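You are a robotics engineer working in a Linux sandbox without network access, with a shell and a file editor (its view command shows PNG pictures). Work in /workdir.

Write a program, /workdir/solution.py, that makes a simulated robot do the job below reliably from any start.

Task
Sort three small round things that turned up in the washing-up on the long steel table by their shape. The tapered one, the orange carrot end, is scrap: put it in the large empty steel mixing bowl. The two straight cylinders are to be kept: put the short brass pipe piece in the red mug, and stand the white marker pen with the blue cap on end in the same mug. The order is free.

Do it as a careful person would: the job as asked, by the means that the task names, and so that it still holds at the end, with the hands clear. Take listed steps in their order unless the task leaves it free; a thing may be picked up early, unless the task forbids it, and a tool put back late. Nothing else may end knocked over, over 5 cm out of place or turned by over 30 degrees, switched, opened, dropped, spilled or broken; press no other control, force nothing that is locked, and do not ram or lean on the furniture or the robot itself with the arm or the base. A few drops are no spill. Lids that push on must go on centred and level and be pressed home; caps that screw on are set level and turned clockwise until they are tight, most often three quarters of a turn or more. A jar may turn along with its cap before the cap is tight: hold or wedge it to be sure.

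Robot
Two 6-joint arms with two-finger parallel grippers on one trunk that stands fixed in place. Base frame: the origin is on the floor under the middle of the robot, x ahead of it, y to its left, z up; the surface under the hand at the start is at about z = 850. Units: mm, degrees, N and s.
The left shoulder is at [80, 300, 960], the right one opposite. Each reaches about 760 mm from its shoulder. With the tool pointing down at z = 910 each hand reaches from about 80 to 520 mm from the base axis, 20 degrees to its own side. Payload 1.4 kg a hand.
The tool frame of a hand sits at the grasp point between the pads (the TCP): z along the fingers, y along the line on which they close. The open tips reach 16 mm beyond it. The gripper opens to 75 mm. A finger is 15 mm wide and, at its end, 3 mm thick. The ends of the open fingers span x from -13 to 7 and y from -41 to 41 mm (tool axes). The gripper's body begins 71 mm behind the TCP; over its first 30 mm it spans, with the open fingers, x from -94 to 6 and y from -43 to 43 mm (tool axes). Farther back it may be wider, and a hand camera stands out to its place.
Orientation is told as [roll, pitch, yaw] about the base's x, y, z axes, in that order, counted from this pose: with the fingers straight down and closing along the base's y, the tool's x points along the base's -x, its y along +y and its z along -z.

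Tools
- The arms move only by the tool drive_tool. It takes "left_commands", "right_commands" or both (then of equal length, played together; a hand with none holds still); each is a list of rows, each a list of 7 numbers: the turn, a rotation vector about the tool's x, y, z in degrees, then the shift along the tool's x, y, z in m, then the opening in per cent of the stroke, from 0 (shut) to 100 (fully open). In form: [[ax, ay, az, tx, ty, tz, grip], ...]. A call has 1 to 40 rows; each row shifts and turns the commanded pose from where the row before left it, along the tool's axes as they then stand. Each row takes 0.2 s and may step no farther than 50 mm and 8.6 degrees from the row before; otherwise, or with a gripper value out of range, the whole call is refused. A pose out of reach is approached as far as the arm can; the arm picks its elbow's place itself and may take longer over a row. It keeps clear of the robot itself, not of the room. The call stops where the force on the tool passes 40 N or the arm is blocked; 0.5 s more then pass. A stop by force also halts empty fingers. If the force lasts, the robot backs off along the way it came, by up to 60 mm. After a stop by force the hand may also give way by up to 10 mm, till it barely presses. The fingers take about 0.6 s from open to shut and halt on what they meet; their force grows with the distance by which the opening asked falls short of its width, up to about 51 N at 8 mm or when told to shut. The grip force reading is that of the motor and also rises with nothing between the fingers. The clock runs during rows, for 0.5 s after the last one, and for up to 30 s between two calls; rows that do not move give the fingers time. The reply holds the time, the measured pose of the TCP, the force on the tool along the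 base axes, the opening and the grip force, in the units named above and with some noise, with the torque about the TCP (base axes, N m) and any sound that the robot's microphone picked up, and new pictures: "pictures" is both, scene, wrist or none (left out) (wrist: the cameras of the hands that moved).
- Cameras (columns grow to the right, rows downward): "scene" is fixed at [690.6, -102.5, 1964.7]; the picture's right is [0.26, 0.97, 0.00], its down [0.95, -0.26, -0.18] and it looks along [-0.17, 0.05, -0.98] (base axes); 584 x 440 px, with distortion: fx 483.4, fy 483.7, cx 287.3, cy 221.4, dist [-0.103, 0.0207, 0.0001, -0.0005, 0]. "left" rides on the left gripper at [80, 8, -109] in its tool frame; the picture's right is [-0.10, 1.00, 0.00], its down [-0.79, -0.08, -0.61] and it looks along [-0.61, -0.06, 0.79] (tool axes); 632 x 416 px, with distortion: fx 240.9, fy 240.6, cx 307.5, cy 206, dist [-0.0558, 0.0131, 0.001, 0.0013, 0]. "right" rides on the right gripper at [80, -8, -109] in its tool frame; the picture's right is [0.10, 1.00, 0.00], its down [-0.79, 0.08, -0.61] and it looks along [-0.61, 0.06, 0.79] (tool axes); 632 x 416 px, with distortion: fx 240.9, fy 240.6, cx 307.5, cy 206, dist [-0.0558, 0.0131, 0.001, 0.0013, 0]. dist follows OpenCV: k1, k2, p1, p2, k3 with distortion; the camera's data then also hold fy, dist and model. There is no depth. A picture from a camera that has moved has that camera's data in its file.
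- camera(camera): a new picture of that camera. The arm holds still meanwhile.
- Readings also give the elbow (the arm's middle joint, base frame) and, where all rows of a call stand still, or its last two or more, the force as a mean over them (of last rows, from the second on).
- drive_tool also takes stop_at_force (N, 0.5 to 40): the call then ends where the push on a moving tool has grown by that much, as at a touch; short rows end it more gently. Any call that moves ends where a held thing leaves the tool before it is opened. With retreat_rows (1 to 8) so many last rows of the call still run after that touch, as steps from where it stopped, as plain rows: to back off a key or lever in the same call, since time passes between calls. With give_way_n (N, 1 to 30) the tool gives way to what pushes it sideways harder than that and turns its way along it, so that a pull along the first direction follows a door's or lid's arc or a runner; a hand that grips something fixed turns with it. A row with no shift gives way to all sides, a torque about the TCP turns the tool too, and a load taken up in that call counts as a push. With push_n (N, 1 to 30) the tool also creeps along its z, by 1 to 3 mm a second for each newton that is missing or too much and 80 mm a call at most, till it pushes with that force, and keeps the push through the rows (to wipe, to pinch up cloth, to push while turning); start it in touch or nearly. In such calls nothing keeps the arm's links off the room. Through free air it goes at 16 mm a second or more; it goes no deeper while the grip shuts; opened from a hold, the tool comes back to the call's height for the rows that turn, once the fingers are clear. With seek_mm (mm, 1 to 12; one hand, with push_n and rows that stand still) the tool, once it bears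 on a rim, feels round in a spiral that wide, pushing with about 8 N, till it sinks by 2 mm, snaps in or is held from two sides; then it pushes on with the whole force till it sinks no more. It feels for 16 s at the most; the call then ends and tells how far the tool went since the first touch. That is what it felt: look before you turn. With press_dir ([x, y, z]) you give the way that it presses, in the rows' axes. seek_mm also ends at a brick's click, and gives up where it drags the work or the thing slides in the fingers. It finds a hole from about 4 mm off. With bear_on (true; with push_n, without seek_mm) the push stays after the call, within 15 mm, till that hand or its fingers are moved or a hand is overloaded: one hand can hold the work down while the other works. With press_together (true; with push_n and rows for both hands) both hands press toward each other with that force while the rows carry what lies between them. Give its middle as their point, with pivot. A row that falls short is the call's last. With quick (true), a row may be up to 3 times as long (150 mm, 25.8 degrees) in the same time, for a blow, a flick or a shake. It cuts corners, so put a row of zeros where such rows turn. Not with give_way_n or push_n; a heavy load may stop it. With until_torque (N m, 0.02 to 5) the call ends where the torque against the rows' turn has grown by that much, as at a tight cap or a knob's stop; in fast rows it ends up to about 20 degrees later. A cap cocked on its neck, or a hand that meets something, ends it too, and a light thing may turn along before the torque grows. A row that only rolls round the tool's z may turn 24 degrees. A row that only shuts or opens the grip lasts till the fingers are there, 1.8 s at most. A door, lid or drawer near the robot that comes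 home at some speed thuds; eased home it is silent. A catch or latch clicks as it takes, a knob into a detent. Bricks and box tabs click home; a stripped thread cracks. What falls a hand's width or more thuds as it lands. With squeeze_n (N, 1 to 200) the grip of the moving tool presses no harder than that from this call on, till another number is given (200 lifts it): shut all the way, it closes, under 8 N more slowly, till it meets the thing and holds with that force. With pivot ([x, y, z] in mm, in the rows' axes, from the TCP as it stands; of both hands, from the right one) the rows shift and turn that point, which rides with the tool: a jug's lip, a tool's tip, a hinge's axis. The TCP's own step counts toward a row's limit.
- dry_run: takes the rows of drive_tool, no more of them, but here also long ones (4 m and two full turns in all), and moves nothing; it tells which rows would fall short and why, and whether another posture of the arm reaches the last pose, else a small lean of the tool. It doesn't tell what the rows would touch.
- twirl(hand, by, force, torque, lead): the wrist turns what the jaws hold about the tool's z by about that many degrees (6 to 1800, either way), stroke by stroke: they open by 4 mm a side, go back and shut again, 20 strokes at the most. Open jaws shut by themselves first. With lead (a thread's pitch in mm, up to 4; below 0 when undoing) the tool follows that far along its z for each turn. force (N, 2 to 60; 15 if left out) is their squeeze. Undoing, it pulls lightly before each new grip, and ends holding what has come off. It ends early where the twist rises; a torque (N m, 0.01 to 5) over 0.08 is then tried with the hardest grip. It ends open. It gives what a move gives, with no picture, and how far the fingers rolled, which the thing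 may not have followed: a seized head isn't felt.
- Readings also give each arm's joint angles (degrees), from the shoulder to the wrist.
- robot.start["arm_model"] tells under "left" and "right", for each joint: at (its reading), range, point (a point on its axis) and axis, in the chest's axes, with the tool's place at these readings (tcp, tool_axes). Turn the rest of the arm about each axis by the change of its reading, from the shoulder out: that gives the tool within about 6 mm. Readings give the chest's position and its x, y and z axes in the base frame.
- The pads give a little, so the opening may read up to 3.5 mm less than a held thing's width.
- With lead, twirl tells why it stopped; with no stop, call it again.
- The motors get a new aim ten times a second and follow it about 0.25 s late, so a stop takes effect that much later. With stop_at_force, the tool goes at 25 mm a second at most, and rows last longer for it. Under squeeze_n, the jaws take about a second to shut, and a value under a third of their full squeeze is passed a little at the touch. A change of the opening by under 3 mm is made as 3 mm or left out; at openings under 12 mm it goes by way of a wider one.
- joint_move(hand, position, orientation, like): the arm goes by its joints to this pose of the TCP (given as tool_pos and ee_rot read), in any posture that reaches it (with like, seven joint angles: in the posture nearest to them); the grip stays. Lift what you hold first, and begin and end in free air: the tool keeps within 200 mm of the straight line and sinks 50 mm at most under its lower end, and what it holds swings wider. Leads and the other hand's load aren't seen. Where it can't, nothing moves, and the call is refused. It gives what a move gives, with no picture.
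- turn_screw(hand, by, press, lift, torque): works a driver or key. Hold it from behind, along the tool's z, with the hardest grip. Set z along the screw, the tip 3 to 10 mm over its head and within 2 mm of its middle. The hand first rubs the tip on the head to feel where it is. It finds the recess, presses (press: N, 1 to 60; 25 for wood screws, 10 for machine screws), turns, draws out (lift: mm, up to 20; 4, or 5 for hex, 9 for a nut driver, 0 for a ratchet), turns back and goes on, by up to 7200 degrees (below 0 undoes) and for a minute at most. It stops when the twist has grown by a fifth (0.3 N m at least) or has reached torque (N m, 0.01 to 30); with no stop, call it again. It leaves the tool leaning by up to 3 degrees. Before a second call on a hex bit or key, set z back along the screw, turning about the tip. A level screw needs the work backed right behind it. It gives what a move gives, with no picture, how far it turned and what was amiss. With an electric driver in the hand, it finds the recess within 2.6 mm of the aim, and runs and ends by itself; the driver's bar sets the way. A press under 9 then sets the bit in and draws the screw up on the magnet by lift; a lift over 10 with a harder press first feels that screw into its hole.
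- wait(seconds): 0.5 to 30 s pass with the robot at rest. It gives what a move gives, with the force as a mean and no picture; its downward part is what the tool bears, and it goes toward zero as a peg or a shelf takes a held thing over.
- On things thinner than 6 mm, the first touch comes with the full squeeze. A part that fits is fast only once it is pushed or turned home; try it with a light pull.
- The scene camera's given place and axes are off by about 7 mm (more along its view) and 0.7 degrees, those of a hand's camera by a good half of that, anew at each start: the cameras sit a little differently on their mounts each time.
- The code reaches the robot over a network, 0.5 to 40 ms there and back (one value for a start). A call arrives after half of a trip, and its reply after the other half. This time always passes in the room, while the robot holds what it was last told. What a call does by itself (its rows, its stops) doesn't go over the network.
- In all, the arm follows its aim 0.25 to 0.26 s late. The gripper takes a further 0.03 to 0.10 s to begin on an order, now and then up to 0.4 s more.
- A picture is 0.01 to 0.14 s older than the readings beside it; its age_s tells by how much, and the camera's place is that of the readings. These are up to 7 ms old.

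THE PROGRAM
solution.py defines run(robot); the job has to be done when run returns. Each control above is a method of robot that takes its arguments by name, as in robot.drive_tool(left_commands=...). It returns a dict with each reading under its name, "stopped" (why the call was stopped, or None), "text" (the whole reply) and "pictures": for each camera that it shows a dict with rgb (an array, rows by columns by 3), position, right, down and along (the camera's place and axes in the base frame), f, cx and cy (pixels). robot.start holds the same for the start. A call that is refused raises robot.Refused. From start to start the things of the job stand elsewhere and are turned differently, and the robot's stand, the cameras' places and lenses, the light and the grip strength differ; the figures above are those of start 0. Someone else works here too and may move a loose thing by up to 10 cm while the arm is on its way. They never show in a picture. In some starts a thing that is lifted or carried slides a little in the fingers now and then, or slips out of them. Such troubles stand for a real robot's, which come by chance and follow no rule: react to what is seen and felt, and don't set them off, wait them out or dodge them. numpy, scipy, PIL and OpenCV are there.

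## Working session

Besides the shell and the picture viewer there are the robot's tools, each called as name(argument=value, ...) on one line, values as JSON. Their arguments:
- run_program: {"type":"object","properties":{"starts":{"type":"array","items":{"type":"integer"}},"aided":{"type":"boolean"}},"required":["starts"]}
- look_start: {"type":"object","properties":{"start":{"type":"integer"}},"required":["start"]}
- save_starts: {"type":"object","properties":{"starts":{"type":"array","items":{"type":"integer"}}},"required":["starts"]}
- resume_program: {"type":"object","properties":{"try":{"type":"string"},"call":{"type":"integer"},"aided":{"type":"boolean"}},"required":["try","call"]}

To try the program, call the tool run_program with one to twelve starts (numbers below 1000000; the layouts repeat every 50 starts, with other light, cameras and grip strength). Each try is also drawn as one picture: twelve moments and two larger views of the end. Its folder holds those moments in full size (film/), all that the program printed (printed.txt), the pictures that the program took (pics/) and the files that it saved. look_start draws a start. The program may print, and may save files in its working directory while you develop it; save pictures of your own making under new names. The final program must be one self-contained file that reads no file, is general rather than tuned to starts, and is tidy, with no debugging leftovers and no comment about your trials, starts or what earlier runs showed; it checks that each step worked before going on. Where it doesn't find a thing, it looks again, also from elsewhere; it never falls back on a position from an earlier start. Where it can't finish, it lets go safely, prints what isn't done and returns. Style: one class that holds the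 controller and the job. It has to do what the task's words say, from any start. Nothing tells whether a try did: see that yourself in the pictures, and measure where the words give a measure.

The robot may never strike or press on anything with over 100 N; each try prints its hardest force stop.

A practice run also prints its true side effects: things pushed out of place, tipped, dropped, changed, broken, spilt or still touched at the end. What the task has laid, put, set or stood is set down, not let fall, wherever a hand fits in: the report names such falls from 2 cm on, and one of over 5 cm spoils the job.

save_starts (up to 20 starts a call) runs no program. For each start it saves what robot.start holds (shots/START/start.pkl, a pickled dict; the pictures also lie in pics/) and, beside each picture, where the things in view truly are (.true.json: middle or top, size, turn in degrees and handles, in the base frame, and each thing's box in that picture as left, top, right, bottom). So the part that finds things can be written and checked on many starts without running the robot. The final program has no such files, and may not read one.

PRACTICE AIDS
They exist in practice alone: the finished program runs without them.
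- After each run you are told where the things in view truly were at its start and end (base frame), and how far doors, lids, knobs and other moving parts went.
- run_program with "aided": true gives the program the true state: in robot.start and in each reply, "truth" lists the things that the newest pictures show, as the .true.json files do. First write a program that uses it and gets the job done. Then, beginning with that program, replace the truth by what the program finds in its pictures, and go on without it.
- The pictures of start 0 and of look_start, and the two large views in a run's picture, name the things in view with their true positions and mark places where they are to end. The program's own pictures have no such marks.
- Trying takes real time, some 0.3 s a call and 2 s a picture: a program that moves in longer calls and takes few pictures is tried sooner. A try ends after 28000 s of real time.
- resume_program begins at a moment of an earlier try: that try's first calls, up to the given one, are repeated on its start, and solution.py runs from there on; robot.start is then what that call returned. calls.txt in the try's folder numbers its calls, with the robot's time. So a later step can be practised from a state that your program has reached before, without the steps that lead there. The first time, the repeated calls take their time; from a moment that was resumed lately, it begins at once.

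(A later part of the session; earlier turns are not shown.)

run_program(starts=[0,24,27,53,55,58,60,61], aided=true)

```text
start 0: the program ran to its end; ended at 383 s after 183 calls; force stops 0; side effects: none; picture: runs/018_start0/film.png
truly, at the start (base frame, mm): carrot end middle [496.0, -54.0, 867.0], turned 44.0 degrees; large mixing bowl middle [558.0, -275.0, 908.0], turned -90.0 degrees; brass nipple middle [524.0, 16.0, 870.0], turned -145.0 degrees; mug middle [628.0, -21.0, 896.0], turned -164.0 degrees; marker pen middle [593.0, 231.0, 859.0], turned -76.0 degrees; stemmed glass middle [715.0, -455.0, 918.0], turned -90.0 degrees; brass stand middle [762.0, -195.0, 970.0], turned -82.0 degrees; long tongs middle [494.0, -627.0, 863.0], turned -77.0 degrees; teaspoon middle [815.0, -341.0, 971.0], turned -86.0 degrees; serving spoon middle [687.0, -549.0, 1004.0], turned 99.0 degrees; table spoon middle [820.0, -305.0, 1000.0], turned -110.0 degrees; table fork middle [820.0, -316.0, 986.0], turned -96.0 degrees; serving spoon middle [650.0, -572.0, 993.0], turned 136.0 degrees; table fork middle [811.0, -352.0, 1004.0], turned -68.0 degrees; griddle turner middle [573.0, -645.0, 996.0], turned -75.0 degrees; table spoon middle [827.0, -348.0, 959.0], turned -65.0 degrees
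truly, at the end (base frame, mm): carrot end middle [553.0, -276.0, 871.0], turned 20.0 degrees; large mixing bowl middle [558.0, -275.0, 908.0], turned -90.0 degrees; brass nipple middle [658.0, -23.0, 877.0], turned -92.0 degrees; mug middle [627.0, -22.0, 896.0], turned -164.0 degrees; marker pen middle [632.0, -3.0, 924.0], turned -41.0 degrees; griddle turner middle [573.0, -645.0, 996.0], turned -75.0 degrees; sanitiser spray middle [550.0, 620.0, 985.0], turned 0.0 degrees; serving spoon middle [634.0, -607.0, 1000.0], turned 119.0 degrees; serving spoon middle [650.0, -572.0, 993.0], turned 136.0 degrees; serving spoon middle [658.0, -634.0, 997.0], turned 92.0 degrees; serving spoon middle [687.0, -549.0, 1004.0], turned 99.0 degrees; long tongs middle [494.0, -627.0, 863.0], turned -77.0 degrees; serving spoon middle [699.0, -575.0, 983.0], turned 75.0 degrees; serving spoon middle [685.0, -657.0, 1000.0], turned -65.0 degrees; serving spoon middle [722.0, -644.0, 996.0], turned -10.0 degrees; tall steel pot middle [691.0, -599.0, 950.0], turned -90.0 degrees
truly, parts that move: sanitiser spray trigger turns from 0 (shut) to 20 (open) degrees: -0 at the start, -0 to -0 on the way, -0 at the end
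[]

start 24: the program ran to its end; ended at 371 s after 179 calls; force stops 0; side effects: none; picture: runs/018_start24/film.png
truly, at the start (base frame, mm): carrot end middle [488.0, -15.0, 867.0], turned 34.0 degrees; large mixing bowl middle [558.0, -275.0, 908.0], turned -90.0 degrees; brass nipple middle [511.0, 36.0, 870.0], turned 3.0 degrees; mug middle [616.0, 6.0, 896.0], turned -80.0 degrees; marker pen middle [604.0, 262.0, 859.0], turned -112.0 degrees; stemmed glass middle [715.0, -455.0, 918.0], turned -90.0 degrees; brass stand middle [762.0, -195.0, 970.0], turned -82.0 degrees; long tongs middle [494.0, -627.0, 863.0], turned -77.0 degrees; teaspoon middle [815.0, -341.0, 971.0], turned -86.0 degrees; table spoon middle [820.0, -305.0, 1000.0], turned -110.0 degrees; serving spoon middle [687.0, -549.0, 1004.0], turned 99.0 degrees; table fork middle [820.0, -316.0, 986.0], turned -96.0 degrees; tongs arm middle [543.0, -640.0, 860.0], turned to -0.0 degrees (shut 0.0, open 14.0); serving spoon middle [650.0, -572.0, 993.0], turned 136.0 degrees; table fork middle [811.0, -352.0, 1004.0], turned -68.0 degrees; griddle turner middle [573.0, -645.0, 996.0], turned -75.0 degrees
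truly, at the end (base frame, mm): carrot end middle [560.0, -271.0, 871.0], turned 22.0 degrees; large mixing bowl middle [558.0, -275.0, 908.0], turned -90.0 degrees; brass nipple middle [623.0, 18.0, 877.0], turned 64.0 degrees; mug middle [616.0, 6.0, 896.0], turned -80.0 degrees; marker pen middle [595.0, 31.0, 924.0], turned 124.0 degrees; griddle turner middle [573.0, -645.0, 996.0], turned -75.0 degrees; serving spoon middle [634.0, -607.0, 1000.0], turned 119.0 degrees; serving spoon middle [650.0, -572.0, 993.0], turned 136.0 degrees; serving spoon middle [658.0, -634.0, 997.0], turned 92.0 degrees; serving spoon middle [687.0, -549.0, 1004.0], turned 99.0 degrees; long tongs middle [494.0, -627.0, 863.0], turned -77.0 degrees; tongs arm middle [543.0, -640.0, 860.0], turned to -0.0 degrees (shut 0.0, open 14.0); serving spoon middle [699.0, -575.0, 983.0], turned 75.0 degrees; serving spoon middle [685.0, -657.0, 1000.0], turned -66.0 degrees; serving spoon middle [722.0, -644.0, 996.0], turned -10.0 degrees; tall steel pot middle [691.0, -599.0, 950.0], turned -90.0 degrees
truly, parts that move: tongs arm turns from 0 (shut) to 14 (open) degrees: -0 at the start, -0 to -0 on the way, -0 at the end; sanitiser spray trigger turns from 0 (shut) to 20 (open) degrees: -0 at the start, -0 to -0 on the way, -0 at the end
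[]

start 27: the program ran to its end; ended at 430 s after 202 calls; force stops 0; side effects: none; picture: runs/018_start27/film.png
truly, at the start (base frame, mm): carrot end middle [462.0, 60.0, 867.0], turned -174.0 degrees; large mixing bowl middle [558.0, -275.0, 908.0], turned -90.0 degrees; brass nipple middle [466.0, 172.0, 870.0], turned -93.0 degrees; mug middle [617.0, 22.0, 896.0], turned 94.0 degrees; marker pen middle [599.0, 229.0, 859.0], turned 173.0 degrees; stemmed glass middle [715.0, -455.0, 918.0], turned -90.0 degrees; brass stand middle [762.0, -195.0, 970.0], turned -82.0 degrees; long tongs middle [494.0, -627.0, 863.0], turned -77.0 degrees; teaspoon middle [815.0, -341.0, 971.0], turned -86.0 degrees; table spoon middle [820.0, -305.0, 1000.0], turned -110.0 degrees; serving spoon middle [687.0, -549.0, 1004.0], turned 99.0 degrees; table fork middle [820.0, -316.0, 986.0], turned -96.0 degrees; serving spoon middle [650.0, -572.0, 993.0], turned 136.0 degrees; table fork middle [811.0, -352.0, 1004.0], turned -68.0 degrees; griddle turner middle [573.0, -645.0, 996.0], turned -75.0 degrees; table spoon middle [827.0, -348.0, 959.0], turned -65.0 degrees
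truly, at the end (base frame, mm): carrot end middle [557.0, -276.0, 871.0], turned 156.0 degrees; large mixing bowl middle [558.0, -275.0, 908.0], turned -90.0 degrees; brass nipple middle [630.0, 1.0, 877.0], turned -40.0 degrees; mug middle [620.0, 21.0, 896.0], turned 94.0 degrees; marker pen middle [600.0, 9.0, 924.0], turned 131.0 degrees; griddle turner middle [573.0, -645.0, 996.0], turned -75.0 degrees; serving spoon middle [634.0, -607.0, 1000.0], turned 119.0 degrees; sanitiser spray middle [550.0, 620.0, 985.0], turned 0.0 degrees; serving spoon middle [650.0, -572.0, 993.0], turned 136.0 degrees; serving spoon middle [658.0, -634.0, 997.0], turned 92.0 degrees; serving spoon middle [687.0, -549.0, 1004.0], turned 99.0 degrees; long tongs middle [494.0, -627.0, 863.0], turned -77.0 degrees; serving spoon middle [699.0, -575.0, 983.0], turned 75.0 degrees; serving spoon middle [685.0, -657.0, 1000.0], turned -66.0 degrees; serving spoon middle [722.0, -644.0, 996.0], turned -10.0 degrees; tall steel pot middle [691.0, -599.0, 950.0], turned -90.0 degrees
truly, parts that move: sanitiser spray trigger turns from 0 (shut) to 20 (open) degrees: -0 at the start, -0 to -0 on the way, -0 at the end
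['Setback: a move of the left arm ended early (stopped in row 24 (left hand): the held thing left the tool; the commanded pose is now the measured one)']

start 53: the program ran to its end; ended at 366 s after 183 calls; force stops 0; side effects: none; picture: runs/018_start53/film.png
truly, at the start (base frame, mm): carrot end middle [629.0, -103.0, 867.0], turned 144.0 degrees; large mixing bowl middle [608.0, -325.0, 908.0], turned -90.0 degrees; brass nipple middle [537.0, 74.0, 870.0], turned -92.0 degrees; mug middle [673.0, 15.0, 896.0], turned 168.0 degrees; marker pen middle [582.0, 213.0, 859.0], turned 67.0 degrees; sanitiser spray middle [600.0, 570.0, 985.0], turned 0.0 degrees
truly, at the end (base frame, mm): carrot end middle [660.0, -306.0, 871.0], turned 173.0 degrees; large mixing bowl middle [608.0, -325.0, 908.0], turned -90.0 degrees; brass nipple middle [706.0, 2.0, 877.0], turned -34.0 degrees; mug middle [677.0, 13.0, 896.0], turned 167.0 degrees; marker pen middle [673.0, 10.0, 924.0], turned 9.0 degrees; griddle turner middle [623.0, -695.0, 996.0], turned -75.0 degrees; serving spoon middle [684.0, -657.0, 1000.0], turned 119.0 degrees; serving spoon middle [700.0, -622.0, 993.0], turned 136.0 degrees; long tongs middle [544.0, -677.0, 863.0], turned -77.0 degrees; serving spoon middle [737.0, -599.0, 1004.0], turned 99.0 degrees; serving spoon middle [708.0, -684.0, 997.0], turned 92.0 degrees; tongs arm middle [593.0, -690.0, 860.0], turned to -0.0 degrees (shut 0.0, open 14.0); serving spoon middle [749.0, -625.0, 983.0], turned 75.0 degrees; serving spoon middle [735.0, -707.0, 1000.0], turned -65.0 degrees; tall steel pot middle [741.0, -649.0, 950.0], turned -90.0 degrees; stemmed glass middle [765.0, -505.0, 918.0], turned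 -90.0 degrees
truly, parts that move: tongs arm turns from 0 (shut) to 14 (open) degrees: -0 at the start, -0 to -0 on the way, -0 at the end; sanitiser spray trigger turns from 0 (shut) to 20 (open) degrees: -0 at the start, -0 to -0 on the way, -0 at the end
[]

start 55: the program ran to its end; ended at 450 s after 233 calls; force stops 0; side effects: none; picture: runs/018_start55/film.png
truly, at the start (base frame, mm): carrot end middle [515.0, 35.0, 867.0], turned 120.0 degrees; large mixing bowl middle [608.0, -225.0, 908.0], turned -90.0 degrees; brass nipple middle [617.0, 143.0, 870.0], turned 171.0 degrees; mug middle [669.0, 47.0, 896.0], turned 8.0 degrees; marker pen middle [557.0, 257.0, 859.0], turned 171.0 degrees; long tongs middle [544.0, -577.0, 863.0], turned -77.0 degrees; tongs arm middle [593.0, -590.0, 860.0], turned to -0.0 degrees (shut 0.0, open 14.0); sanitiser spray middle [600.0, 670.0, 985.0], turned 0.0 degrees; griddle turner middle [623.0, -595.0, 996.0], turned -75.0 degrees; sanitiser spray trigger middle [563.0, 670.0, 1075.0], turned to -0.0 degrees (shut 0.0, open 20.0)
truly, at the end (base frame, mm): carrot end middle [644.0, -218.0, 871.0], turned 144.0 degrees; large mixing bowl middle [608.0, -225.0, 908.0], turned -90.0 degrees; brass nipple middle [665.0, 42.0, 877.0], turned -119.0 degrees; mug middle [669.0, 47.0, 896.0], turned 8.0 degrees; marker pen middle [650.0, 29.0, 920.0], turned 131.0 degrees; sanitiser spray trigger middle [563.0, 670.0, 1075.0], turned to -0.0 degrees (shut 0.0, open 20.0); griddle turner middle [623.0, -595.0, 996.0], turned -75.0 degrees; serving spoon middle [684.0, -557.0, 1000.0], turned 119.0 degrees; long tongs middle [544.0, -577.0, 863.0], turned -77.0 degrees; serving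 spoon middle [700.0, -522.0, 993.0], turned 136.0 degrees; sanitiser spray middle [600.0, 670.0, 985.0], turned 0.0 degrees; serving spoon middle [708.0, -584.0, 997.0], turned 92.0 degrees; tongs arm middle [593.0, -590.0, 860.0], turned to -0.0 degrees (shut 0.0, open 14.0); serving spoon middle [737.0, -499.0, 1004.0], turned 99.0 degrees; serving spoon middle [735.0, -607.0, 1000.0], turned -66.0 degrees; serving spoon middle [749.0, -525.0, 983.0], turned 75.0 degrees
truly, parts that move: tongs arm turns from 0 (shut) to 14 (open) degrees: -0 at the start, -0 to -0 on the way, -0 at the end; sanitiser spray trigger turns from 0 (shut) to 20 (open) degrees: -0 at the start, -0 to -0 on the way, -0 at the end
['Setback: the pipe has moved', "Setback: the carrot doesn't get to its place"]

start 58: the program ran to its end; ended at 442 s after 208 calls; force stops 0; side effects: none; picture: runs/018_start58/film.png
truly, at the start (base frame, mm): carrot end middle [495.0, 77.0, 867.0], turned -57.0 degrees; large mixing bowl middle [558.0, -276.0, 908.0], turned -90.0 degrees; brass nipple middle [511.0, 0.0, 870.0], turned -53.0 degrees; mug middle [621.0, 56.0, 896.0], turned 96.0 degrees; marker pen middle [549.0, 234.0, 859.0], turned -120.0 degrees; stemmed glass middle [715.0, -455.0, 918.0], turned -90.0 degrees; brass stand middle [762.0, -195.0, 970.0], turned -82.0 degrees; long tongs middle [494.0, -627.0, 863.0], turned -77.0 degrees; teaspoon middle [815.0, -341.0, 971.0], turned -86.0 degrees; table spoon middle [820.0, -305.0, 1000.0], turned -110.0 degrees; serving spoon middle [687.0, -549.0, 1004.0], turned 99.0 degrees; table fork middle [820.0, -316.0, 986.0], turned -96.0 degrees; tongs arm middle [543.0, -640.0, 860.0], turned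 to -0.0 degrees (shut 0.0, open 14.0); serving spoon middle [650.0, -572.0, 993.0], turned 136.0 degrees; table fork middle [811.0, -352.0, 1004.0], turned -68.0 degrees; griddle turner middle [573.0, -645.0, 996.0], turned -75.0 degrees
truly, at the end (base frame, mm): carrot end middle [553.0, -277.0, 871.0], turned -105.0 degrees; large mixing bowl middle [558.0, -276.0, 908.0], turned -90.0 degrees; brass nipple middle [632.0, 36.0, 877.0], turned -3.0 degrees; mug middle [623.0, 55.0, 896.0], turned 95.0 degrees; marker pen middle [607.0, 36.0, 924.0], turned -62.0 degrees; sanitiser spray trigger middle [513.0, 620.0, 1075.0], turned to -0.0 degrees (shut 0.0, open 20.0); griddle turner middle [573.0, -645.0, 996.0], turned -75.0 degrees; serving spoon middle [634.0, -607.0, 1000.0], turned 119.0 degrees; serving spoon middle [650.0, -572.0, 993.0], turned 136.0 degrees; sanitiser spray middle [550.0, 620.0, 985.0], turned 0.0 degrees; serving spoon middle [658.0, -634.0, 997.0], turned 92.0 degrees; long tongs middle [494.0, -627.0, 863.0], turned -77.0 degrees; serving spoon middle [687.0, -549.0, 1004.0], turned 99.0 degrees; tongs arm middle [543.0, -640.0, 860.0], turned to -0.0 degrees (shut 0.0, open 14.0); serving spoon middle [699.0, -575.0, 983.0], turned 75.0 degrees; serving spoon middle [685.0, -657.0, 1000.0], turned -65.0 degrees
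truly, parts that move: tongs arm turns from 0 (shut) to 14 (open) degrees: -0 at the start, -0 to -0 on the way, -0 at the end; sanitiser spray trigger turns from 0 (shut) to 20 (open) degrees: -0 at the start, -0 to -0 on the way, -0 at the end
['Setback: a move of the left arm ended early (stopped in row 4 (left hand): the held thing left the tool; the commanded pose is now the measured one)']

start 60: the program ran to its end; ended at 498 s after 222 calls; force stops 0; side effects: none; picture: runs/018_start60/film.png
truly, at the start (base frame, mm): carrot end middle [500.0, -49.0, 867.0], turned 76.0 degrees; large mixing bowl middle [558.0, -275.0, 908.0], turned -90.0 degrees; brass nipple middle [509.0, 15.0, 870.0], turned 170.0 degrees; mug middle [621.0, 12.0, 896.0], turned 112.0 degrees; marker pen middle [600.0, 180.0, 859.0], turned -4.0 degrees; stemmed glass middle [715.0, -455.0, 918.0], turned -90.0 degrees; brass stand middle [762.0, -195.0, 970.0], turned -82.0 degrees; teaspoon middle [815.0, -341.0, 971.0], turned -86.0 degrees; table spoon middle [820.0, -305.0, 1000.0], turned -110.0 degrees; long tongs middle [494.0, -627.0, 863.0], turned -77.0 degrees; table fork middle [820.0, -316.0, 986.0], turned -96.0 degrees; serving spoon middle [687.0, -549.0, 1004.0], turned 99.0 degrees; serving spoon middle [650.0, -572.0, 993.0], turned 136.0 degrees; tongs arm middle [543.0, -640.0, 860.0], turned to -0.0 degrees (shut 0.0, open 14.0); table fork middle [811.0, -352.0, 1004.0], turned -68.0 degrees; table spoon middle [827.0, -348.0, 959.0], turned -65.0 degrees
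truly, at the end (base frame, mm): carrot end middle [557.0, -279.0, 871.0], turned -178.0 degrees; large mixing bowl middle [558.0, -275.0, 908.0], turned -90.0 degrees; brass nipple middle [641.0, 0.0, 877.0], turned -162.0 degrees; mug middle [621.0, 12.0, 896.0], turned 114.0 degrees; marker pen middle [610.0, -10.0, 924.0], turned 147.0 degrees; griddle turner middle [573.0, -645.0, 996.0], turned -75.0 degrees; serving spoon middle [634.0, -607.0, 1000.0], turned 119.0 degrees; serving spoon middle [650.0, -572.0, 993.0], turned 136.0 degrees; sanitiser spray middle [550.0, 620.0, 985.0], turned 0.0 degrees; serving spoon middle [658.0, -634.0, 997.0], turned 92.0 degrees; serving spoon middle [687.0, -549.0, 1004.0], turned 99.0 degrees; long tongs middle [494.0, -627.0, 863.0], turned -77.0 degrees; tongs arm middle [543.0, -640.0, 860.0], turned to -0.0 degrees (shut 0.0, open 14.0); serving spoon middle [699.0, -575.0, 983.0], turned 75.0 degrees; serving spoon middle [685.0, -657.0, 1000.0], turned -65.0 degrees; tall steel pot middle [691.0, -599.0, 950.0], turned -90.0 degrees
truly, parts that move: tongs arm turns from 0 (shut) to 14 (open) degrees: -0 at the start, -0 to -0 on the way, -0 at the end; sanitiser spray trigger turns from 0 (shut) to 20 (open) degrees: -0 at the start, -0 to -0 on the way, -0 at the end
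[]

start 61: the program ran to its end; ended at 1048 s after 244 calls; force stops 0; side effects: none; picture: runs/018_start61/film.png
truly, at the start (base frame, mm): carrot end middle [523.0, -41.0, 867.0], turned 174.0 degrees; large mixing bowl middle [558.0, -275.0, 908.0], turned -90.0 degrees; brass nipple middle [512.0, 21.0, 870.0], turned 122.0 degrees; mug middle [627.0, 48.0, 896.0], turned 62.0 degrees; marker pen middle [559.0, 296.0, 859.0], turned 37.0 degrees; stemmed glass middle [715.0, -455.0, 918.0], turned -90.0 degrees; brass stand middle [762.0, -195.0, 970.0], turned -82.0 degrees; long tongs middle [494.0, -627.0, 863.0], turned -77.0 degrees; teaspoon middle [815.0, -341.0, 971.0], turned -86.0 degrees; table spoon middle [820.0, -305.0, 1000.0], turned -110.0 degrees; serving spoon middle [687.0, -549.0, 1004.0], turned 99.0 degrees; table fork middle [820.0, -316.0, 986.0], turned -96.0 degrees; tongs arm middle [543.0, -640.0, 860.0], turned to -0.0 degrees (shut 0.0, open 14.0); serving spoon middle [650.0, -572.0, 993.0], turned 136.0 degrees; table fork middle [811.0, -352.0, 1004.0], turned -68.0 degrees; griddle turner middle [573.0, -645.0, 996.0], turned -75.0 degrees
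truly, at the end (base frame, mm): carrot end middle [556.0, -273.0, 871.0], turned 137.0 degrees; large mixing bowl middle [558.0, -275.0, 908.0], turned -90.0 degrees; brass nipple middle [566.0, -11.0, 864.0], turned 33.0 degrees; mug middle [628.0, 48.0, 896.0], turned 62.0 degrees; marker pen middle [638.0, 25.0, 924.0], turned 25.0 degrees; griddle turner middle [573.0, -645.0, 996.0], turned -75.0 degrees; serving spoon middle [634.0, -607.0, 1000.0], turned 119.0 degrees; serving spoon middle [650.0, -572.0, 993.0], turned 136.0 degrees; serving spoon middle [658.0, -634.0, 997.0], turned 92.0 degrees; serving spoon middle [687.0, -549.0, 1004.0], turned 99.0 degrees; long tongs middle [494.0, -627.0, 863.0], turned -77.0 degrees; tongs arm middle [543.0, -640.0, 860.0], turned to -0.0 degrees (shut 0.0, open 14.0); serving spoon middle [699.0, -575.0, 983.0], turned 75.0 degrees; serving spoon middle [685.0, -657.0, 1000.0], turned -66.0 degrees; serving spoon middle [722.0, -644.0, 996.0], turned -10.0 degrees; tall steel pot middle [691.0, -599.0, 950.0], turned -90.0 degrees
truly, parts that move: tongs arm turns from 0 (shut) to 14 (open) degrees: -0 at the start, -0 to -0 on the way, -0 at the end; sanitiser spray trigger turns from 0 (shut) to 20 (open) degrees: -0 at the start, -0 to -0 on the way, -0 at the end
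['Setback: a move of the left arm ended early (stopped in row 7 (left hand): the held thing left the tool; the commanded pose is now the measured one)', 'Setback: no way found to take what is left', 'Setback: no way found to take what is left', 'Setback: no way found to take what is left', 'Setback: no way found to take what is left', 'Setback: the fingers did not close on the pipe', 'Setback: no way found to take what is left', 'Setback: no way found to take what is left', 'Setback: the fingers did not close on the pipe', 'Setback: no way found to take what is left', 'Setback: no way found to take what is left', 'Setback: no way found to take what is left', 'Setback: no way found to take what is left', 'Setback: no way found to take what is left', 'Setback: no way found to take what is left', 'Setback: no way found to take what is left', 'Setback: no way found to take what is left', 'Setback: no way found to take what is left', 'Setback: no way found to take what is left', 'Setback: no way found to take what is left', 'Setback: no way found to take what is left', 'Setback: no way found to take what is left', 'Not done: the pipe is not in the mug.']
```

```bash
cd /workdir/runs/018_start61; grep -n -E "Setback|APPROACH|PLAN|opening|pipe" out.txt | cut -c1-230 | sed -n 1,90p
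```

```text
3:[0] t=0 look scene gone=[] carrot[ -9.4 -15.8] mug[-10.5 -15.6] pen[ -8.1 -18.7] pipe[ -9.3 -16.2] (0.4s)
6:[20] t=37 look scene gone=[] carrot[ -9.5 -16. ] mug[-10.6 -15.8] pen[ -8.3 -18.5] pipe[ -9.5 -16.4] (0.3s)
8:[20] t=37 look scene gone=[] carrot[ -9.7 -16.1] mug[-10.7 -15.9] pen[ -8.4 -18.3] pipe[ -9.7 -16.5] (0.5s)
9:[21] opening right 35 -> 35.0 f=0.1
10:[23] opening right 75 -> 75.0 f=0.0
13:[27] t=54 look right gone=[] carrot[-6.1 -4.5] mug[-6.6 -5.2] pen[-4.4 -8.6] pipe[-5.8 -5.1] (0.8s)
15:[31] opening left 35 -> 35.0 f=0.0
16:[33] opening left 75 -> 75.0 f=0.1
19:[37] t=83 look left gone=[] carrot[-4.6 -3.6] mug[-4.7 -4. ] pipe[-4.1 -4.1] (0.9s)
21:[41] t=96 look scene gone=[] carrot[-5.1 -3.7] mug[-5.5 -4.4] pen[-3.  -7.1] pipe[-4.6 -4.3] (0.3s)
23:[41] t=96 look scene gone=[] carrot[-5.2 -3.8] mug[-5.7 -4.5] pen[-3.1 -6.8] pipe[-4.7 -4.3] (0.5s)
24:[41] PLAN (1.9s)
25:[42] opening left 52 -> 52.1 f=0.1
26:[42] APPROACH left pipe->mug sc=7.8 p=[506.3  21.2 892.3] az=-78 tilt=48 way=[-7.2 34.1 54.9] q=[-24.  39.  80.  29. -35.  42.] op=52.0
28:[46] t=113 look left gone=[] carrot[-4.9 -3.9] mug[-5.2 -4.7] pipe[-4.5 -4.6] (0.8s)
29:[50] t=118 look left gone=[] carrot[-5.5 -3.9] mug[-5.4 -4.7] pipe[-5.  -4.6] (1.0s)
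30:[53] t=121 look left gone=[] pipe[-5.1 -4.7] (0.8s)
33:[54] opening left 0 -> 21.7 f=44.9
35:[58] APPROACH left mug-> sc=-7.9 p=[622.4  24.5 929. ] az=-24 tilt=48 way=[-14.6   6.5  68.2] q=[-27.  52.  50.  30.   5.  -2.] op=None
37:Setback: a move of the left arm ended early (stopped in row 7 (left hand): the held thing left the tool; the commanded pose is now the measured one)
38:[60] opening left 28 -> 27.9 f=0.1
42:[64] t=147 look scene gone=[] carrot[-5.5 -3.9] mug[-5.6 -4.7] pen[-2.9 -6.4] pipe(LYING)[-5.4 -5. ] (0.5s)
43:[64] PLAN (1.4s)
44:[65] opening right 46 -> 46.0 f=0.0
45:[65] APPROACH right carrot->bowl sc=23.6 p=[516.3 -44.8 878.7] az=36 tilt=19 way=[-17.9   1.3  62.5] q=[ 36.  56.  47.  58. -17.  -6.] op=46.0
47:[69] t=169 look right gone=[] carrot[-5.2 -3.7] mug[-5.5 -4.6] pipe(LYING)[-4.8 -4.8] (0.6s)
49:[75] t=175 look right gone=[] carrot[-5.1 -3.7] pipe(LYING)[-4.5 -5.1] (0.5s)
51:[80] t=180 look right gone=[] carrot[-5.  -3.7] pipe(LYING)[-4.4 -5. ] (0.6s)
54:[82] opening right 0 -> 34.2 f=12.4
56:[87] APPROACH right bowl-> sc=18.6 p=[ 549.9 -281.   884.3] az=0 tilt=24 way=[-14.8   0.  124.1] q=[ 4. 38. 75. 42. -4.  3.] op=None
61:[102] opening right 49 -> 49.0 f=0.0
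63:[113] t=234 look scene gone=[] carrot[-5.8 -4.3] mug[-5.3 -4.4] pen[-2.8 -5.5] pipe(LYING)[-4.2 -4.8] (0.2s)
65:[113] t=234 look scene gone=[] carrot[-5.8 -4.4] mug[-5.3 -4.4] pen[-2.8 -5.4] pipe(LYING)[-4.3 -4.9] (0.4s)
66:Setback: no way found to take what is left
67:[114] t=234 look scene gone=[] carrot[-5.8 -4.5] mug[-5.4 -4.4] pen[-2.8 -5.3] pipe(LYING)[-4.4 -4.9] (0.2s)
69:[114] t=234 look scene gone=[] carrot[-5.8 -4.6] mug[-5.4 -4.4] pen[-2.8 -5.3] pipe(LYING)[-4.4 -4.9] (0.5s)
70:Setback: no way found to take what is left
71:[115] t=234 look scene gone=[] carrot[-5.8 -4.7] mug[-5.4 -4.4] pen[-2.8 -5.2] pipe(LYING)[-4.5 -4.9] (0.2s)
73:[115] t=234 look scene gone=[] carrot[-5.8 -4.8] mug[-5.4 -4.4] pen[-2.8 -5.1] pipe(LYING)[-4.5 -4.9] (0.4s)
74:Setback: no way found to take what is left
75:[116] t=234 look scene gone=[] carrot[-5.9 -4.9] mug[-5.4 -4.4] pen[-2.8 -5.1] pipe(LYING)[-4.6 -4.9] (0.3s)
77:[116] t=234 look scene gone=[] carrot[-5.9 -4.9] mug[-5.4 -4.4] pen[-2.8 -5. ] pipe(LYING)[-4.6 -4.9] (0.6s)
78:Setback: no way found to take what is left
79:[117] t=234 look scene gone=[] carrot[-5.9 -5. ] mug[-5.4 -4.4] pen[-2.8 -4.9] pipe(LYING)[-4.7 -4.9] (0.3s)
81:[117] t=234 look scene gone=[] carrot[-6.  -5.1] mug[-5.5 -4.4] pen[-2.8 -4.9] pipe(LYING)[-4.7 -4.9] (0.5s)
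82:[117] PLAN (5.5s)
83:[118] opening left 74 -> 73.5 f=0.0
84:[118] APPROACH left pipe->[483.4 375.  -67.5   0. ] sc=32.5 p=[544.6 -10.1 870.3] az=-18 tilt=48 way=[-33.2  10.5  54.9] q=[-36.  43.  81.  10.  16. -13.] op=74.0
86:[122] t=374 look left gone=[] mug[-5.3 -4.4] pipe(LYING)[-4.4 -5.1] (0.8s)
87:[126] t=378 look left gone=[] mug[-5.2 -4.7] pipe(LYING)[-4.4 -5.3] (0.8s)
88:[129] t=382 look left gone=[] mug[-5.  -4.9] pipe(LYING)[-4.5 -5.4] (0.9s)
91:[130] opening left 0 -> 35.1 f=44.7
92:[131] opening left 74 -> 74.1 f=0.0
93:Setback: the fingers did not close on the pipe
95:[139] t=403 look scene gone=[] carrot[-6.2 -5.6] mug[-5.1 -4.9] pen[-2.1 -5.1] pipe(LYING)[-6.5 -9.3] (0.3s)
97:[139] t=403 look scene gone=[] carrot[-6.3 -5.7] mug[-5.1 -4.9] pen[-2.1 -5. ] pipe(LYING)[-4.3 -4.9] (0.5s)
98:Setback: no way found to take what is left
99:[140] t=403 look scene gone=[] carrot[-6.3 -5.8] mug[-5.1 -4.9] pen[-2.2 -5. ] pipe(LYING)[-4.3 -4.9] (0.3s)
101:[140] t=403 look scene gone=[] carrot[-6.3 -5.8] mug[-5.1 -4.9] pen[-2.2 -4.9] pipe(LYING)[-4.3 -4.9] (0.5s)
102:Setback: no way found to take what is left
103:[141] t=403 look scene gone=[] carrot[-6.3 -5.9] mug[-5.1 -4.9] pen[-2.2 -4.9] pipe(LYING)[-4.4 -4.9] (0.3s)
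105:[141] t=403 look scene gone=[] carrot[-6.3 -5.9] mug[-5.1 -4.8] pen[-2.2 -4.9] pipe(LYING)[-4.4 -5. ] (0.6s)
106:[141] PLAN (5.8s)
107:[142] opening left 74 -> 74.1 f=0.2
108:[142] APPROACH left pipe->[503.6 375.  -67.5   0. ] sc=26.1 p=[546.8  -6.3 870.3] az=-17 tilt=48 way=[-33.3  10.3  54.9] q=[-35.  42.  82.  10.  16. -14.] op=74.0
110:[146] t=482 look left gone=[] mug[-5.2 -4.9] pipe(LYING)[-4.2 -5.2] (0.8s)
111:[150] t=487 look left gone=[] mug[-5.2 -5. ] pipe(LYING)[-4.3 -5.3] (1.0s)
112:[153] t=491 look left gone=[] mug[-5.2 -4.9] pipe(LYING)[-4.2 -5.2] (1.2s)
115:[154] opening left 0 -> 35.1 f=44.9
116:[155] opening left 74 -> 74.1 f=0.1
117:Setback: the fingers did not close on the pipe
119:[163] t=511 look scene gone=[] carrot[-6.3 -5.9] mug[-5.2 -4.9] pen[-2.1 -4.8] pipe(LYING)[-6.3 -8.1] (0.3s)
121:[163] t=511 look scene gone=[] carrot[-6.3 -6. ] mug[-5.1 -4.9] pen[-2.1 -4.8] pipe(LYING)[-6.3 -8. ] (0.5s)
122:Setback: no way found to take what is left
123:[164] t=511 look scene gone=[] carrot[-6.3 -6. ] mug[-5.1 -4.9] pen[-2.1 -4.8] pipe(LYING)[-6.4 -8. ] (0.3s)
125:[164] t=511 look scene gone=[] carrot[-6.3 -6.1] mug[-5.1 -4.9] pen[-2.1 -4.8] pipe(LYING)[-6.5 -7.9] (0.5s)
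126:[164] PLAN (0.7s)
127:[165] opening left 66 -> 66.1 f=0.0
128:[165] APPROACH left pen->mug sc=33.8 p=[520.3 260.8 867.8] az=-104 tilt=-24 way=[ -4.3 -17.5  62.5] q=[-19.  49.  68.  66.  27.  84.] op=66.0
135:[178] opening left 0 -> 16.7 f=29.1
137:[183] opening right 75 -> 75.0 f=0.1
140:[186] APPROACH left mug-> sc=28.3 p=[606.9  17.3 971. ] az=-66 tilt=68 way=[  2.3  21.9 105. ] q=[-18.  45.  67.  10. -41.  21.] op=None
146:[191] APPROACH left mug-> sc=29.8 p=[627.1  44.4 984.8] az=-60 tilt=72 way=[-22.  -0. 105.] q=[-15.  43.  71.   2. -39.  16.] op=None
155:[202] APPROACH left mug-> sc=27.3 p=[627.4  23.5 992.7] az=-18 tilt=68 way=[-20.9   6.8 105. ] q=[-29.  37.  76.  -1.  12.  -5.] op=None
166:[221] opening left 33 -> 32.7 f=0.0
172:Setback: no way found to take what is left
176:Setback: no way found to take what is left
180:Setback: no way found to take what is left
184:Setback: no way found to take what is left
188:Setback: no way found to take what is left
```

View /workdir/runs/018_start61/film.png

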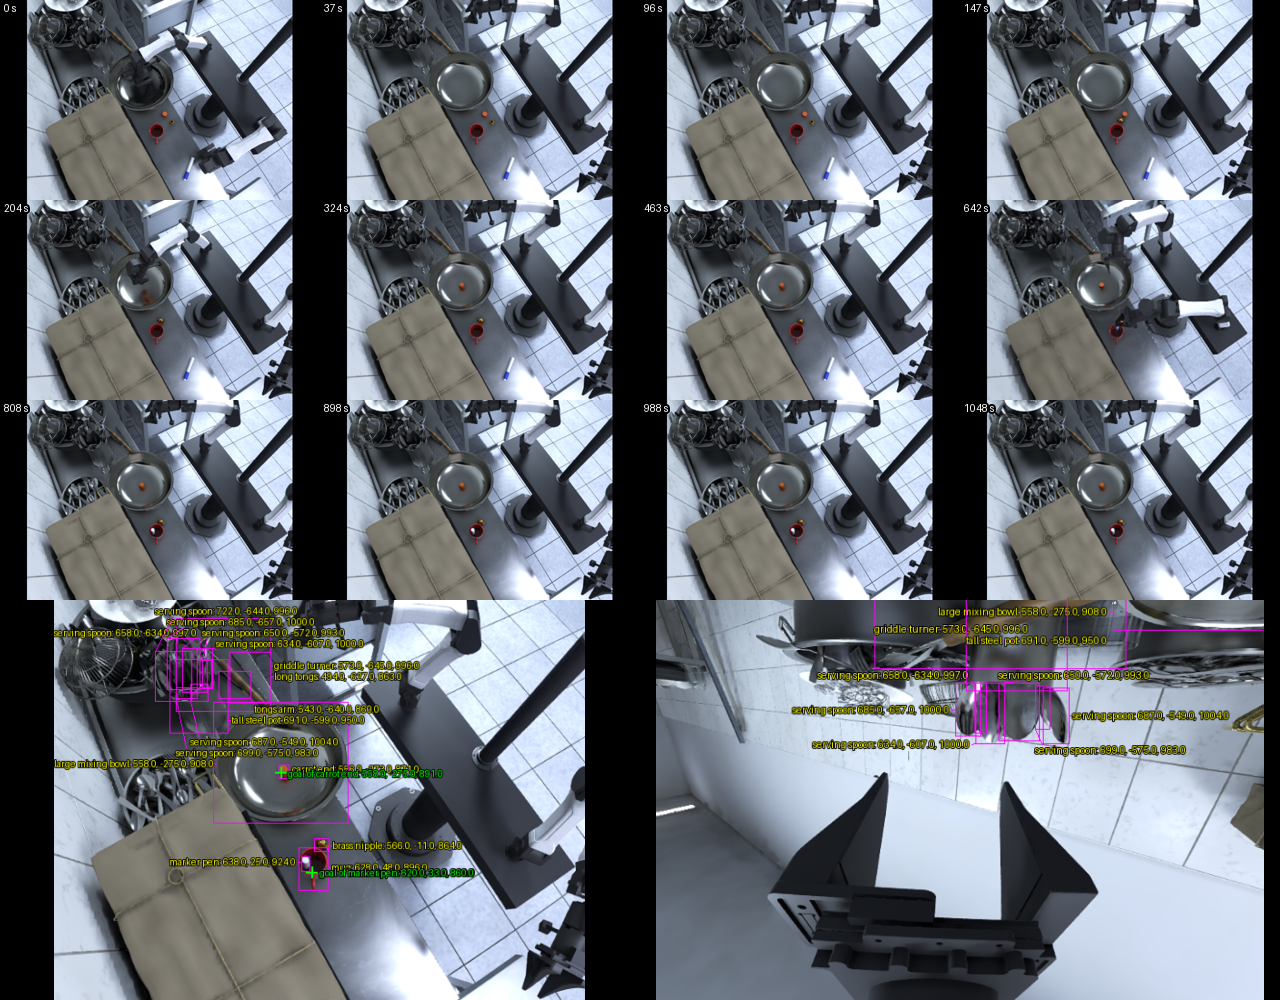

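```bash
cd /workdir/dev; cat tmv.py; python3 tmv.py 015 016 017 018 2>&1 | cut -c1-220 | tail -60; grep -n -A40 "APPROACH right bowl" ../runs/018_start55/out.txt | cut -c1-200 | head -50
```

```text
import pickle,glob,numpy as np,sys
np.set_printoptions(precision=0,suppress=True,linewidth=200)
seen=set()
for f in sorted(glob.glob('../runs/*/log.pkl')):
    if len(sys.argv)>1 and f.split('/')[2][:3]<sys.argv[1]: continue
    try: L=pickle.load(open(f,'rb'))
    except Exception as e: continue
    last={}; n=-1; rd=None; front=None
    for e in L:
        if len(e)!=3: break
        name,k,r=e
        if name=='look': continue
        n+=1
        if 'left_tool_pos' in r: prev,rd=rd,r
        for t in r.get('truth') or []:
            nm=t['name']
            if nm not in('carrot end','brass nipple','mug','marker pen','large mixing bowl'): continue
            c=np.array(t['centre'],float)
            if nm.startswith('large') and front is None: front=c[0]-108
            if nm in last and prev and np.linalg.norm(c-last[nm][0])>12 and abs(c[2]-last[nm][0][2])<2 and c[2]<912 and min(rd['left_gripper_force'],99)+0<1e9:
                near=min(np.linalg.norm(np.array(x[h+'_tool_pos'])-last[nm][0]) for h in('left','right') for x in (prev,rd))
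                print(f.split('/')[2],n,last[nm][1],nm,last[nm][0],'->',c,'d',round(np.linalg.norm(c-last[nm][0])),'depth',c[0]-(front or 0),'near',round(near))
            last[nm]=(c,n)
        if r.get('stopped') and 'left the tool' in r['stopped']: print(f.split('/')[2],n,'SLIP',[ (h,np.array(r[h+'_tool_pos'])) for h in('left','right') if h+' hand' in r['stopped']])
015_start13 140 139 marker pen [585. 288. 859.] -> [568. 274. 859.] d 22 depth 117.0 near 47
015_start14 180 179 marker pen [591. 260. 859.] -> [603. 263. 859.] d 12 depth 103.0 near 42
015_start16 43 42 brass nipple [524. 104. 870.] -> [571.  25. 870.] d 92 depth 71.0 near 90
015_start16 138 137 marker pen [555. 263. 859.] -> [542. 255. 859.] d 15 depth 42.0 near 44
015_start19 149 148 marker pen [591. 265. 859.] -> [578. 241. 859.] d 27 depth 128.0 near 46
016_start20 135 134 marker pen [587.  87. 859.] -> [576. 109. 859.] d 25 depth 126.0 near 48
016_start20 137 SLIP [('left', array([542.,  92., 904.]))]
016_start20 157 156 marker pen [605. 100. 861.] -> [616.  89. 861.] d 16 depth 166.0 near 30
016_start21 43 42 mug [627. -50. 896.] -> [646.  14. 896.] d 67 depth 196.0 near 173
016_start21 54 SLIP [('right', array([540.,  49., 932.]))]
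016_start21 207 SLIP [('left', array([555., 313., 935.]))]
016_start22 43 42 brass nipple [626. 140. 870.] -> [689. 160. 870.] d 66 depth 189.0 near 92
016_start23 54 53 brass nipple [529.  21. 870.] -> [507.  20. 870.] d 22 depth 57.0 near 32
016_start23 54 53 mug [619.  16. 896.] -> [622. 116. 896.] d 100 depth 172.0 near 93
016_start23 54 SLIP [('right', array([528.,  28., 914.]))]
016_start23 155 154 brass nipple [605. 102. 880.] -> [610.  79. 880.] d 24 depth 160.0 near 139
016_start23 155 154 mug [623. 116. 896.] -> [622. 104. 896.] d 12 depth 172.0 near 142
016_start23 155 154 marker pen [566. 196. 859.] -> [550. 168. 859.] d 32 depth 100.0 near 44
016_start25 46 45 brass nipple [599.  84. 870.] -> [585.  19. 870.] d 66 depth 135.0 near 73
016_start25 47 46 brass nipple [585.  19. 870.] -> [580.  -9. 870.] d 28 depth 130.0 near 94
016_start25 157 156 marker pen [592. 169. 859.] -> [590. 187. 859.] d 18 depth 140.0 near 46
016_start26 43 42 brass nipple [516.  96. 870.] -> [548. 154. 870.] d 66 depth 48.0 near 89
017_start0 161 SLIP [('left', array([580., 287., 906.]))]
017_start0 239 SLIP [('left', array([621., 187., 996.]))]
017_start12 45 44 brass nipple [530. 171. 870.] -> [534. 104. 870.] d 67 depth 84.0 near 87
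017_start12 46 45 brass nipple [534. 104. 870.] -> [535.  80. 870.] d 24 depth 85.0 near 131
017_start24 44 43 mug [616.   6. 896.] -> [597.  59. 896.] d 56 depth 147.0 near 141
017_start24 185 SLIP [('left', array([526., 315., 896.]))]
017_start27 142 SLIP [('left', array([560., 234., 936.]))]
017_start27 207 SLIP [('left', array([603., 177., 997.]))]
017_start28 174 SLIP [('left', array([518.,  26., 914.]))]
017_start29 130 129 marker pen [542. 252. 859.] -> [531. 244. 859.] d 14 depth 81.0 near 46
018_start27 144 SLIP [('left', array([533., 267., 926.]))]
018_start27 162 161 marker pen [564. 262. 861.] -> [539. 239. 861.] d 34 depth 89.0 near 45
018_start55 44 43 brass nipple [617. 143. 870.] -> [672. 122. 870.] d 59 depth 172.0 near 95
018_start58 138 SLIP [('left', array([524., 189., 897.]))]
018_start61 59 SLIP [('left', array([522.,  21., 958.]))]
018_start61 178 177 marker pen [559. 296. 859.] -> [536. 327. 859.] d 39 depth 86.0 near 51
70:[117] APPROACH right bowl-> sc=15.2 p=[ 663.  -226.   877.9] az=0 tilt=42 way=[-25.3   0.  122.4] q=[ 8. 51. 60. 25. -3.  1.] op=None
71-    route right n=33 clear=[42. 32. 35. 35. 30. 39. 43. 52. 61. 65. 68.] (0.3s)
72-[120] t=253 look right gone=[] | held c=[3.9 0.1 7. ] ax=[-66.9   0.1 -74.3] op=32.0 err=[-2.4 -3.4 -0.3] true=[ 643. -223.  988.] (0.2s)
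73-  -> False
74:[121] APPROACH right bowl-> sc=15.2 p=[ 640.  -251.7  878.1] az=-24 tilt=42 way=[-23.1  10.3 122.4] q=[  9.  48.  65.  28. -19.  21.] op=None
75-    route right n=12 clear=[75. 71. 66. 66. 65. 65. 64. 65. 66. 67. 68. 69.] (0.2s)
76-[125] t=260 look right gone=[] | held c=[4.1 0.1 6.6] ax=[-66.9   0.1 -74.3] op=32.0 err=[-2.8 -1.2 -1.1] true=[ 622. -241.  995.] (0.2s)
77-  -> False
78:[126] APPROACH right bowl-> sc=15.2 p=[ 661.3 -237.1  877.9] az=-6 tilt=42 way=[-25.1   2.6 122.4] q=[ 7. 51. 61. 25. -6.  6.] op=None
79-    route right n=11 clear=[61. 62. 62. 63. 63. 63. 63. 62. 64. 67. 69.] (0.2s)
80-[130] t=266 look right gone=[] | held c=[3.9 0.1 6.9] ax=[-66.9   0.1 -74.3] op=32.0 err=[-2.5 -3.9 -0.6] true=[ 638. -231.  991.] (0.2s)
81-[137] t=273 look right gone=[] | held c=[3.9 0.1 7. ] ax=[-66.9   0.1 -74.3] op=32.0 err=[-3.2 -1.2 -0.7] true=[ 654. -234.  918.] (0.2s)
82-  -> False
83:[138] APPROACH right bowl-> sc=15.2 p=[ 640.  -249.6  878.1] az=-24 tilt=42 way=[-23.1  10.3 122.4] q=[  9.  48.  65.  28. -19.  21.] op=None
84-    route right n=10 clear=[74. 75. 75. 74. 73. 72. 71. 70. 69. 69.] (0.2s)
85-[145] t=283 look right gone=[] | held c=[4.1 0.1 6.6] ax=[-66.9   0.1 -74.3] op=32.0 err=[-2.8 -2.7 -1.9] true=[ 623. -238.  998.] (0.2s)
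86-  -> False
87:[146] APPROACH right bowl-> sc=14.9 p=[ 657.4 -248.8  877.9] az=-24 tilt=42 way=[-40.9  18.2 116.7] q=[  9.  53.  56.  32. -19.  21.] op=None
88-[149] t=286 look right gone=[] | held c=[3.9 0.1 6.7] ax=[-66.9   0.  -74.3] op=32.0 err=[-3.1 -0.1 -1.5] true=[ 621. -232.  991.] (0.2s)
89-  -> False
90-Setback: the carrot doesn't get to its place
91:[151] APPROACH right bowl-> sc=17.4 p=[ 642.1 -216.1  877.9] az=18 tilt=42 way=[-24.   -7.8 122.4] q=[  6.  46.  69.  21.  10. -13.] op=None
92-    route right n=22 clear=[60. 62. 64. 65. 66. 67. 68. 68. 68. 69. 69.] (0.3s)
93-[154] t=295 look right gone=[] mug[-1.7 -4.2] | held c=[ 4.  -0.   6.7] ax=[-66.9   0.  -74.3] op=32.0 err=[-2.4 -3.8 -0.2] true=[ 622. -219.  994.] (0.5s)
94-[162] t=303 look right gone=[] | held c=[ 4. -0.  7.] ax=[-66.9  -0.1 -74.3] op=32.0 err=[-2.4 -3.  -1.6] true=[ 651. -217.  918.] (0.2s)
95-  -> True
96-[168] opening right 48 -> 48.1 f=0.2
97-    route right n=55 clear=[ 70.  69.  55.  38.  30.  33.  59.  73.  87.  99. 101.] (0.4s)
98-[178] t=332 look scene gone=[] carrot[-1.  -1.8] mug[-2.  -3.3] pen[-1.6 -4.8] (0.2s)
99-    mug masses {'pipe': array([12., -4.])} true [ 11.8  -2.6 -19. ]
100-[178] t=332 look scene gone=[] carrot[-1.  -2.2] mug[-2.2 -3. ] pen[-1.7 -4.6] (0.4s)
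101-[178] PLAN (0.4s)
102-[179] opening left 42 -> 42.3 f=0.0
103-[179] APPROACH left pen->mug sc=18.5 p=[596.9 245.5 869.6] az=-9 tilt=18 way=[-19.8   3.2  61.8] q=[-5. 61. 35. 63. -1.  0.] op=42.0
104-    route left n=56 clear=[110.  76.  60.  73.  93. 111. 132. 142. 118.  93.  68.  48.] (0.5s)
105-[183] t=348 look left gone=[] mug[-1.9 -3. ] pen[-0.5 -4.4] (0.6s)
106-    settle tol=2.5 n=3 bias=[ 1.4 -0.   1.1] miss=[-2.7  0.2 -2.3] rot=[0.  0.7 0.1]
107-[189] t=355 look left gone=[] mug[-2.  -2.9] pen[-0.9 -4.1] (0.7s)
108-[192] t=358 look left gone=[] mug[-2.  -2.7] pen[-1.4 -3.7] (0.8s)
109-    settle tol=1.5 n=3 bias=[-0.2  0.4  1.2] miss=[ 1.4 -0.7  0.6] rot=[-0.   0.1  0. ]
110-  -> True
111-[196] opening left 0 -> 16.8 f=30.8
112-[201] t=369 look left gone=[] mug[-1.7 -2.6] | held c=[43.3  0.5 -5.8] ax=[ 95.    0.7 -31.2] op=16.8 err=[-0.  -2.7  1.1] true=[536. 259. 921.] (0.5s)
113-[202] opening right 75 -> 75.0 f=0.0
114-    route right n=55 clear=[98. 84. 75. 69. 57. 37. 42. 36. 46. 51. 53.] (0.4s)
115-[205] t=384 look right gone=[] mug[-1.8 -2.4] | held c=[43.3  0.5 -5.8] ax=[ 95.    0.7 -31.2] op=16.8 err=[-0.2 -2.8  1.5] true=[536. 260. 921.] (0.4s)
116-[205] APPROACH left mug-> sc=12.7 p=[647.4  26.2 964.3] az=-54 tilt=88 way=[ 20.1  -8.9 105. ] q=[-16.  46.  88. -44. -39.  -2.] op=None
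117-    route left n=48 clear=[61. 56. 54. 52. 60. 62. 71. 52. 37. 32. 33. 36.] (0.7s)
118-[209] t=397 look left gone=[] | held c=[44.9 -0.1 -5.3] ax=[ 95.   -0.1 -31.2] op=16.8 err=[-2.8  1.9 -1.9] true=[ 667.   21. 1024.] (0.3s)
119-[210] t=397 look right gone=[] mug[-1.8 -2.3] | held c=[44.9 -0.1 -5.3] ax=[ 95.   -0.1 -31.2] op=16.8 err=[-2.8  1.9 -1.9] true=[ 667.   21. 1024.] (0.2s)
```

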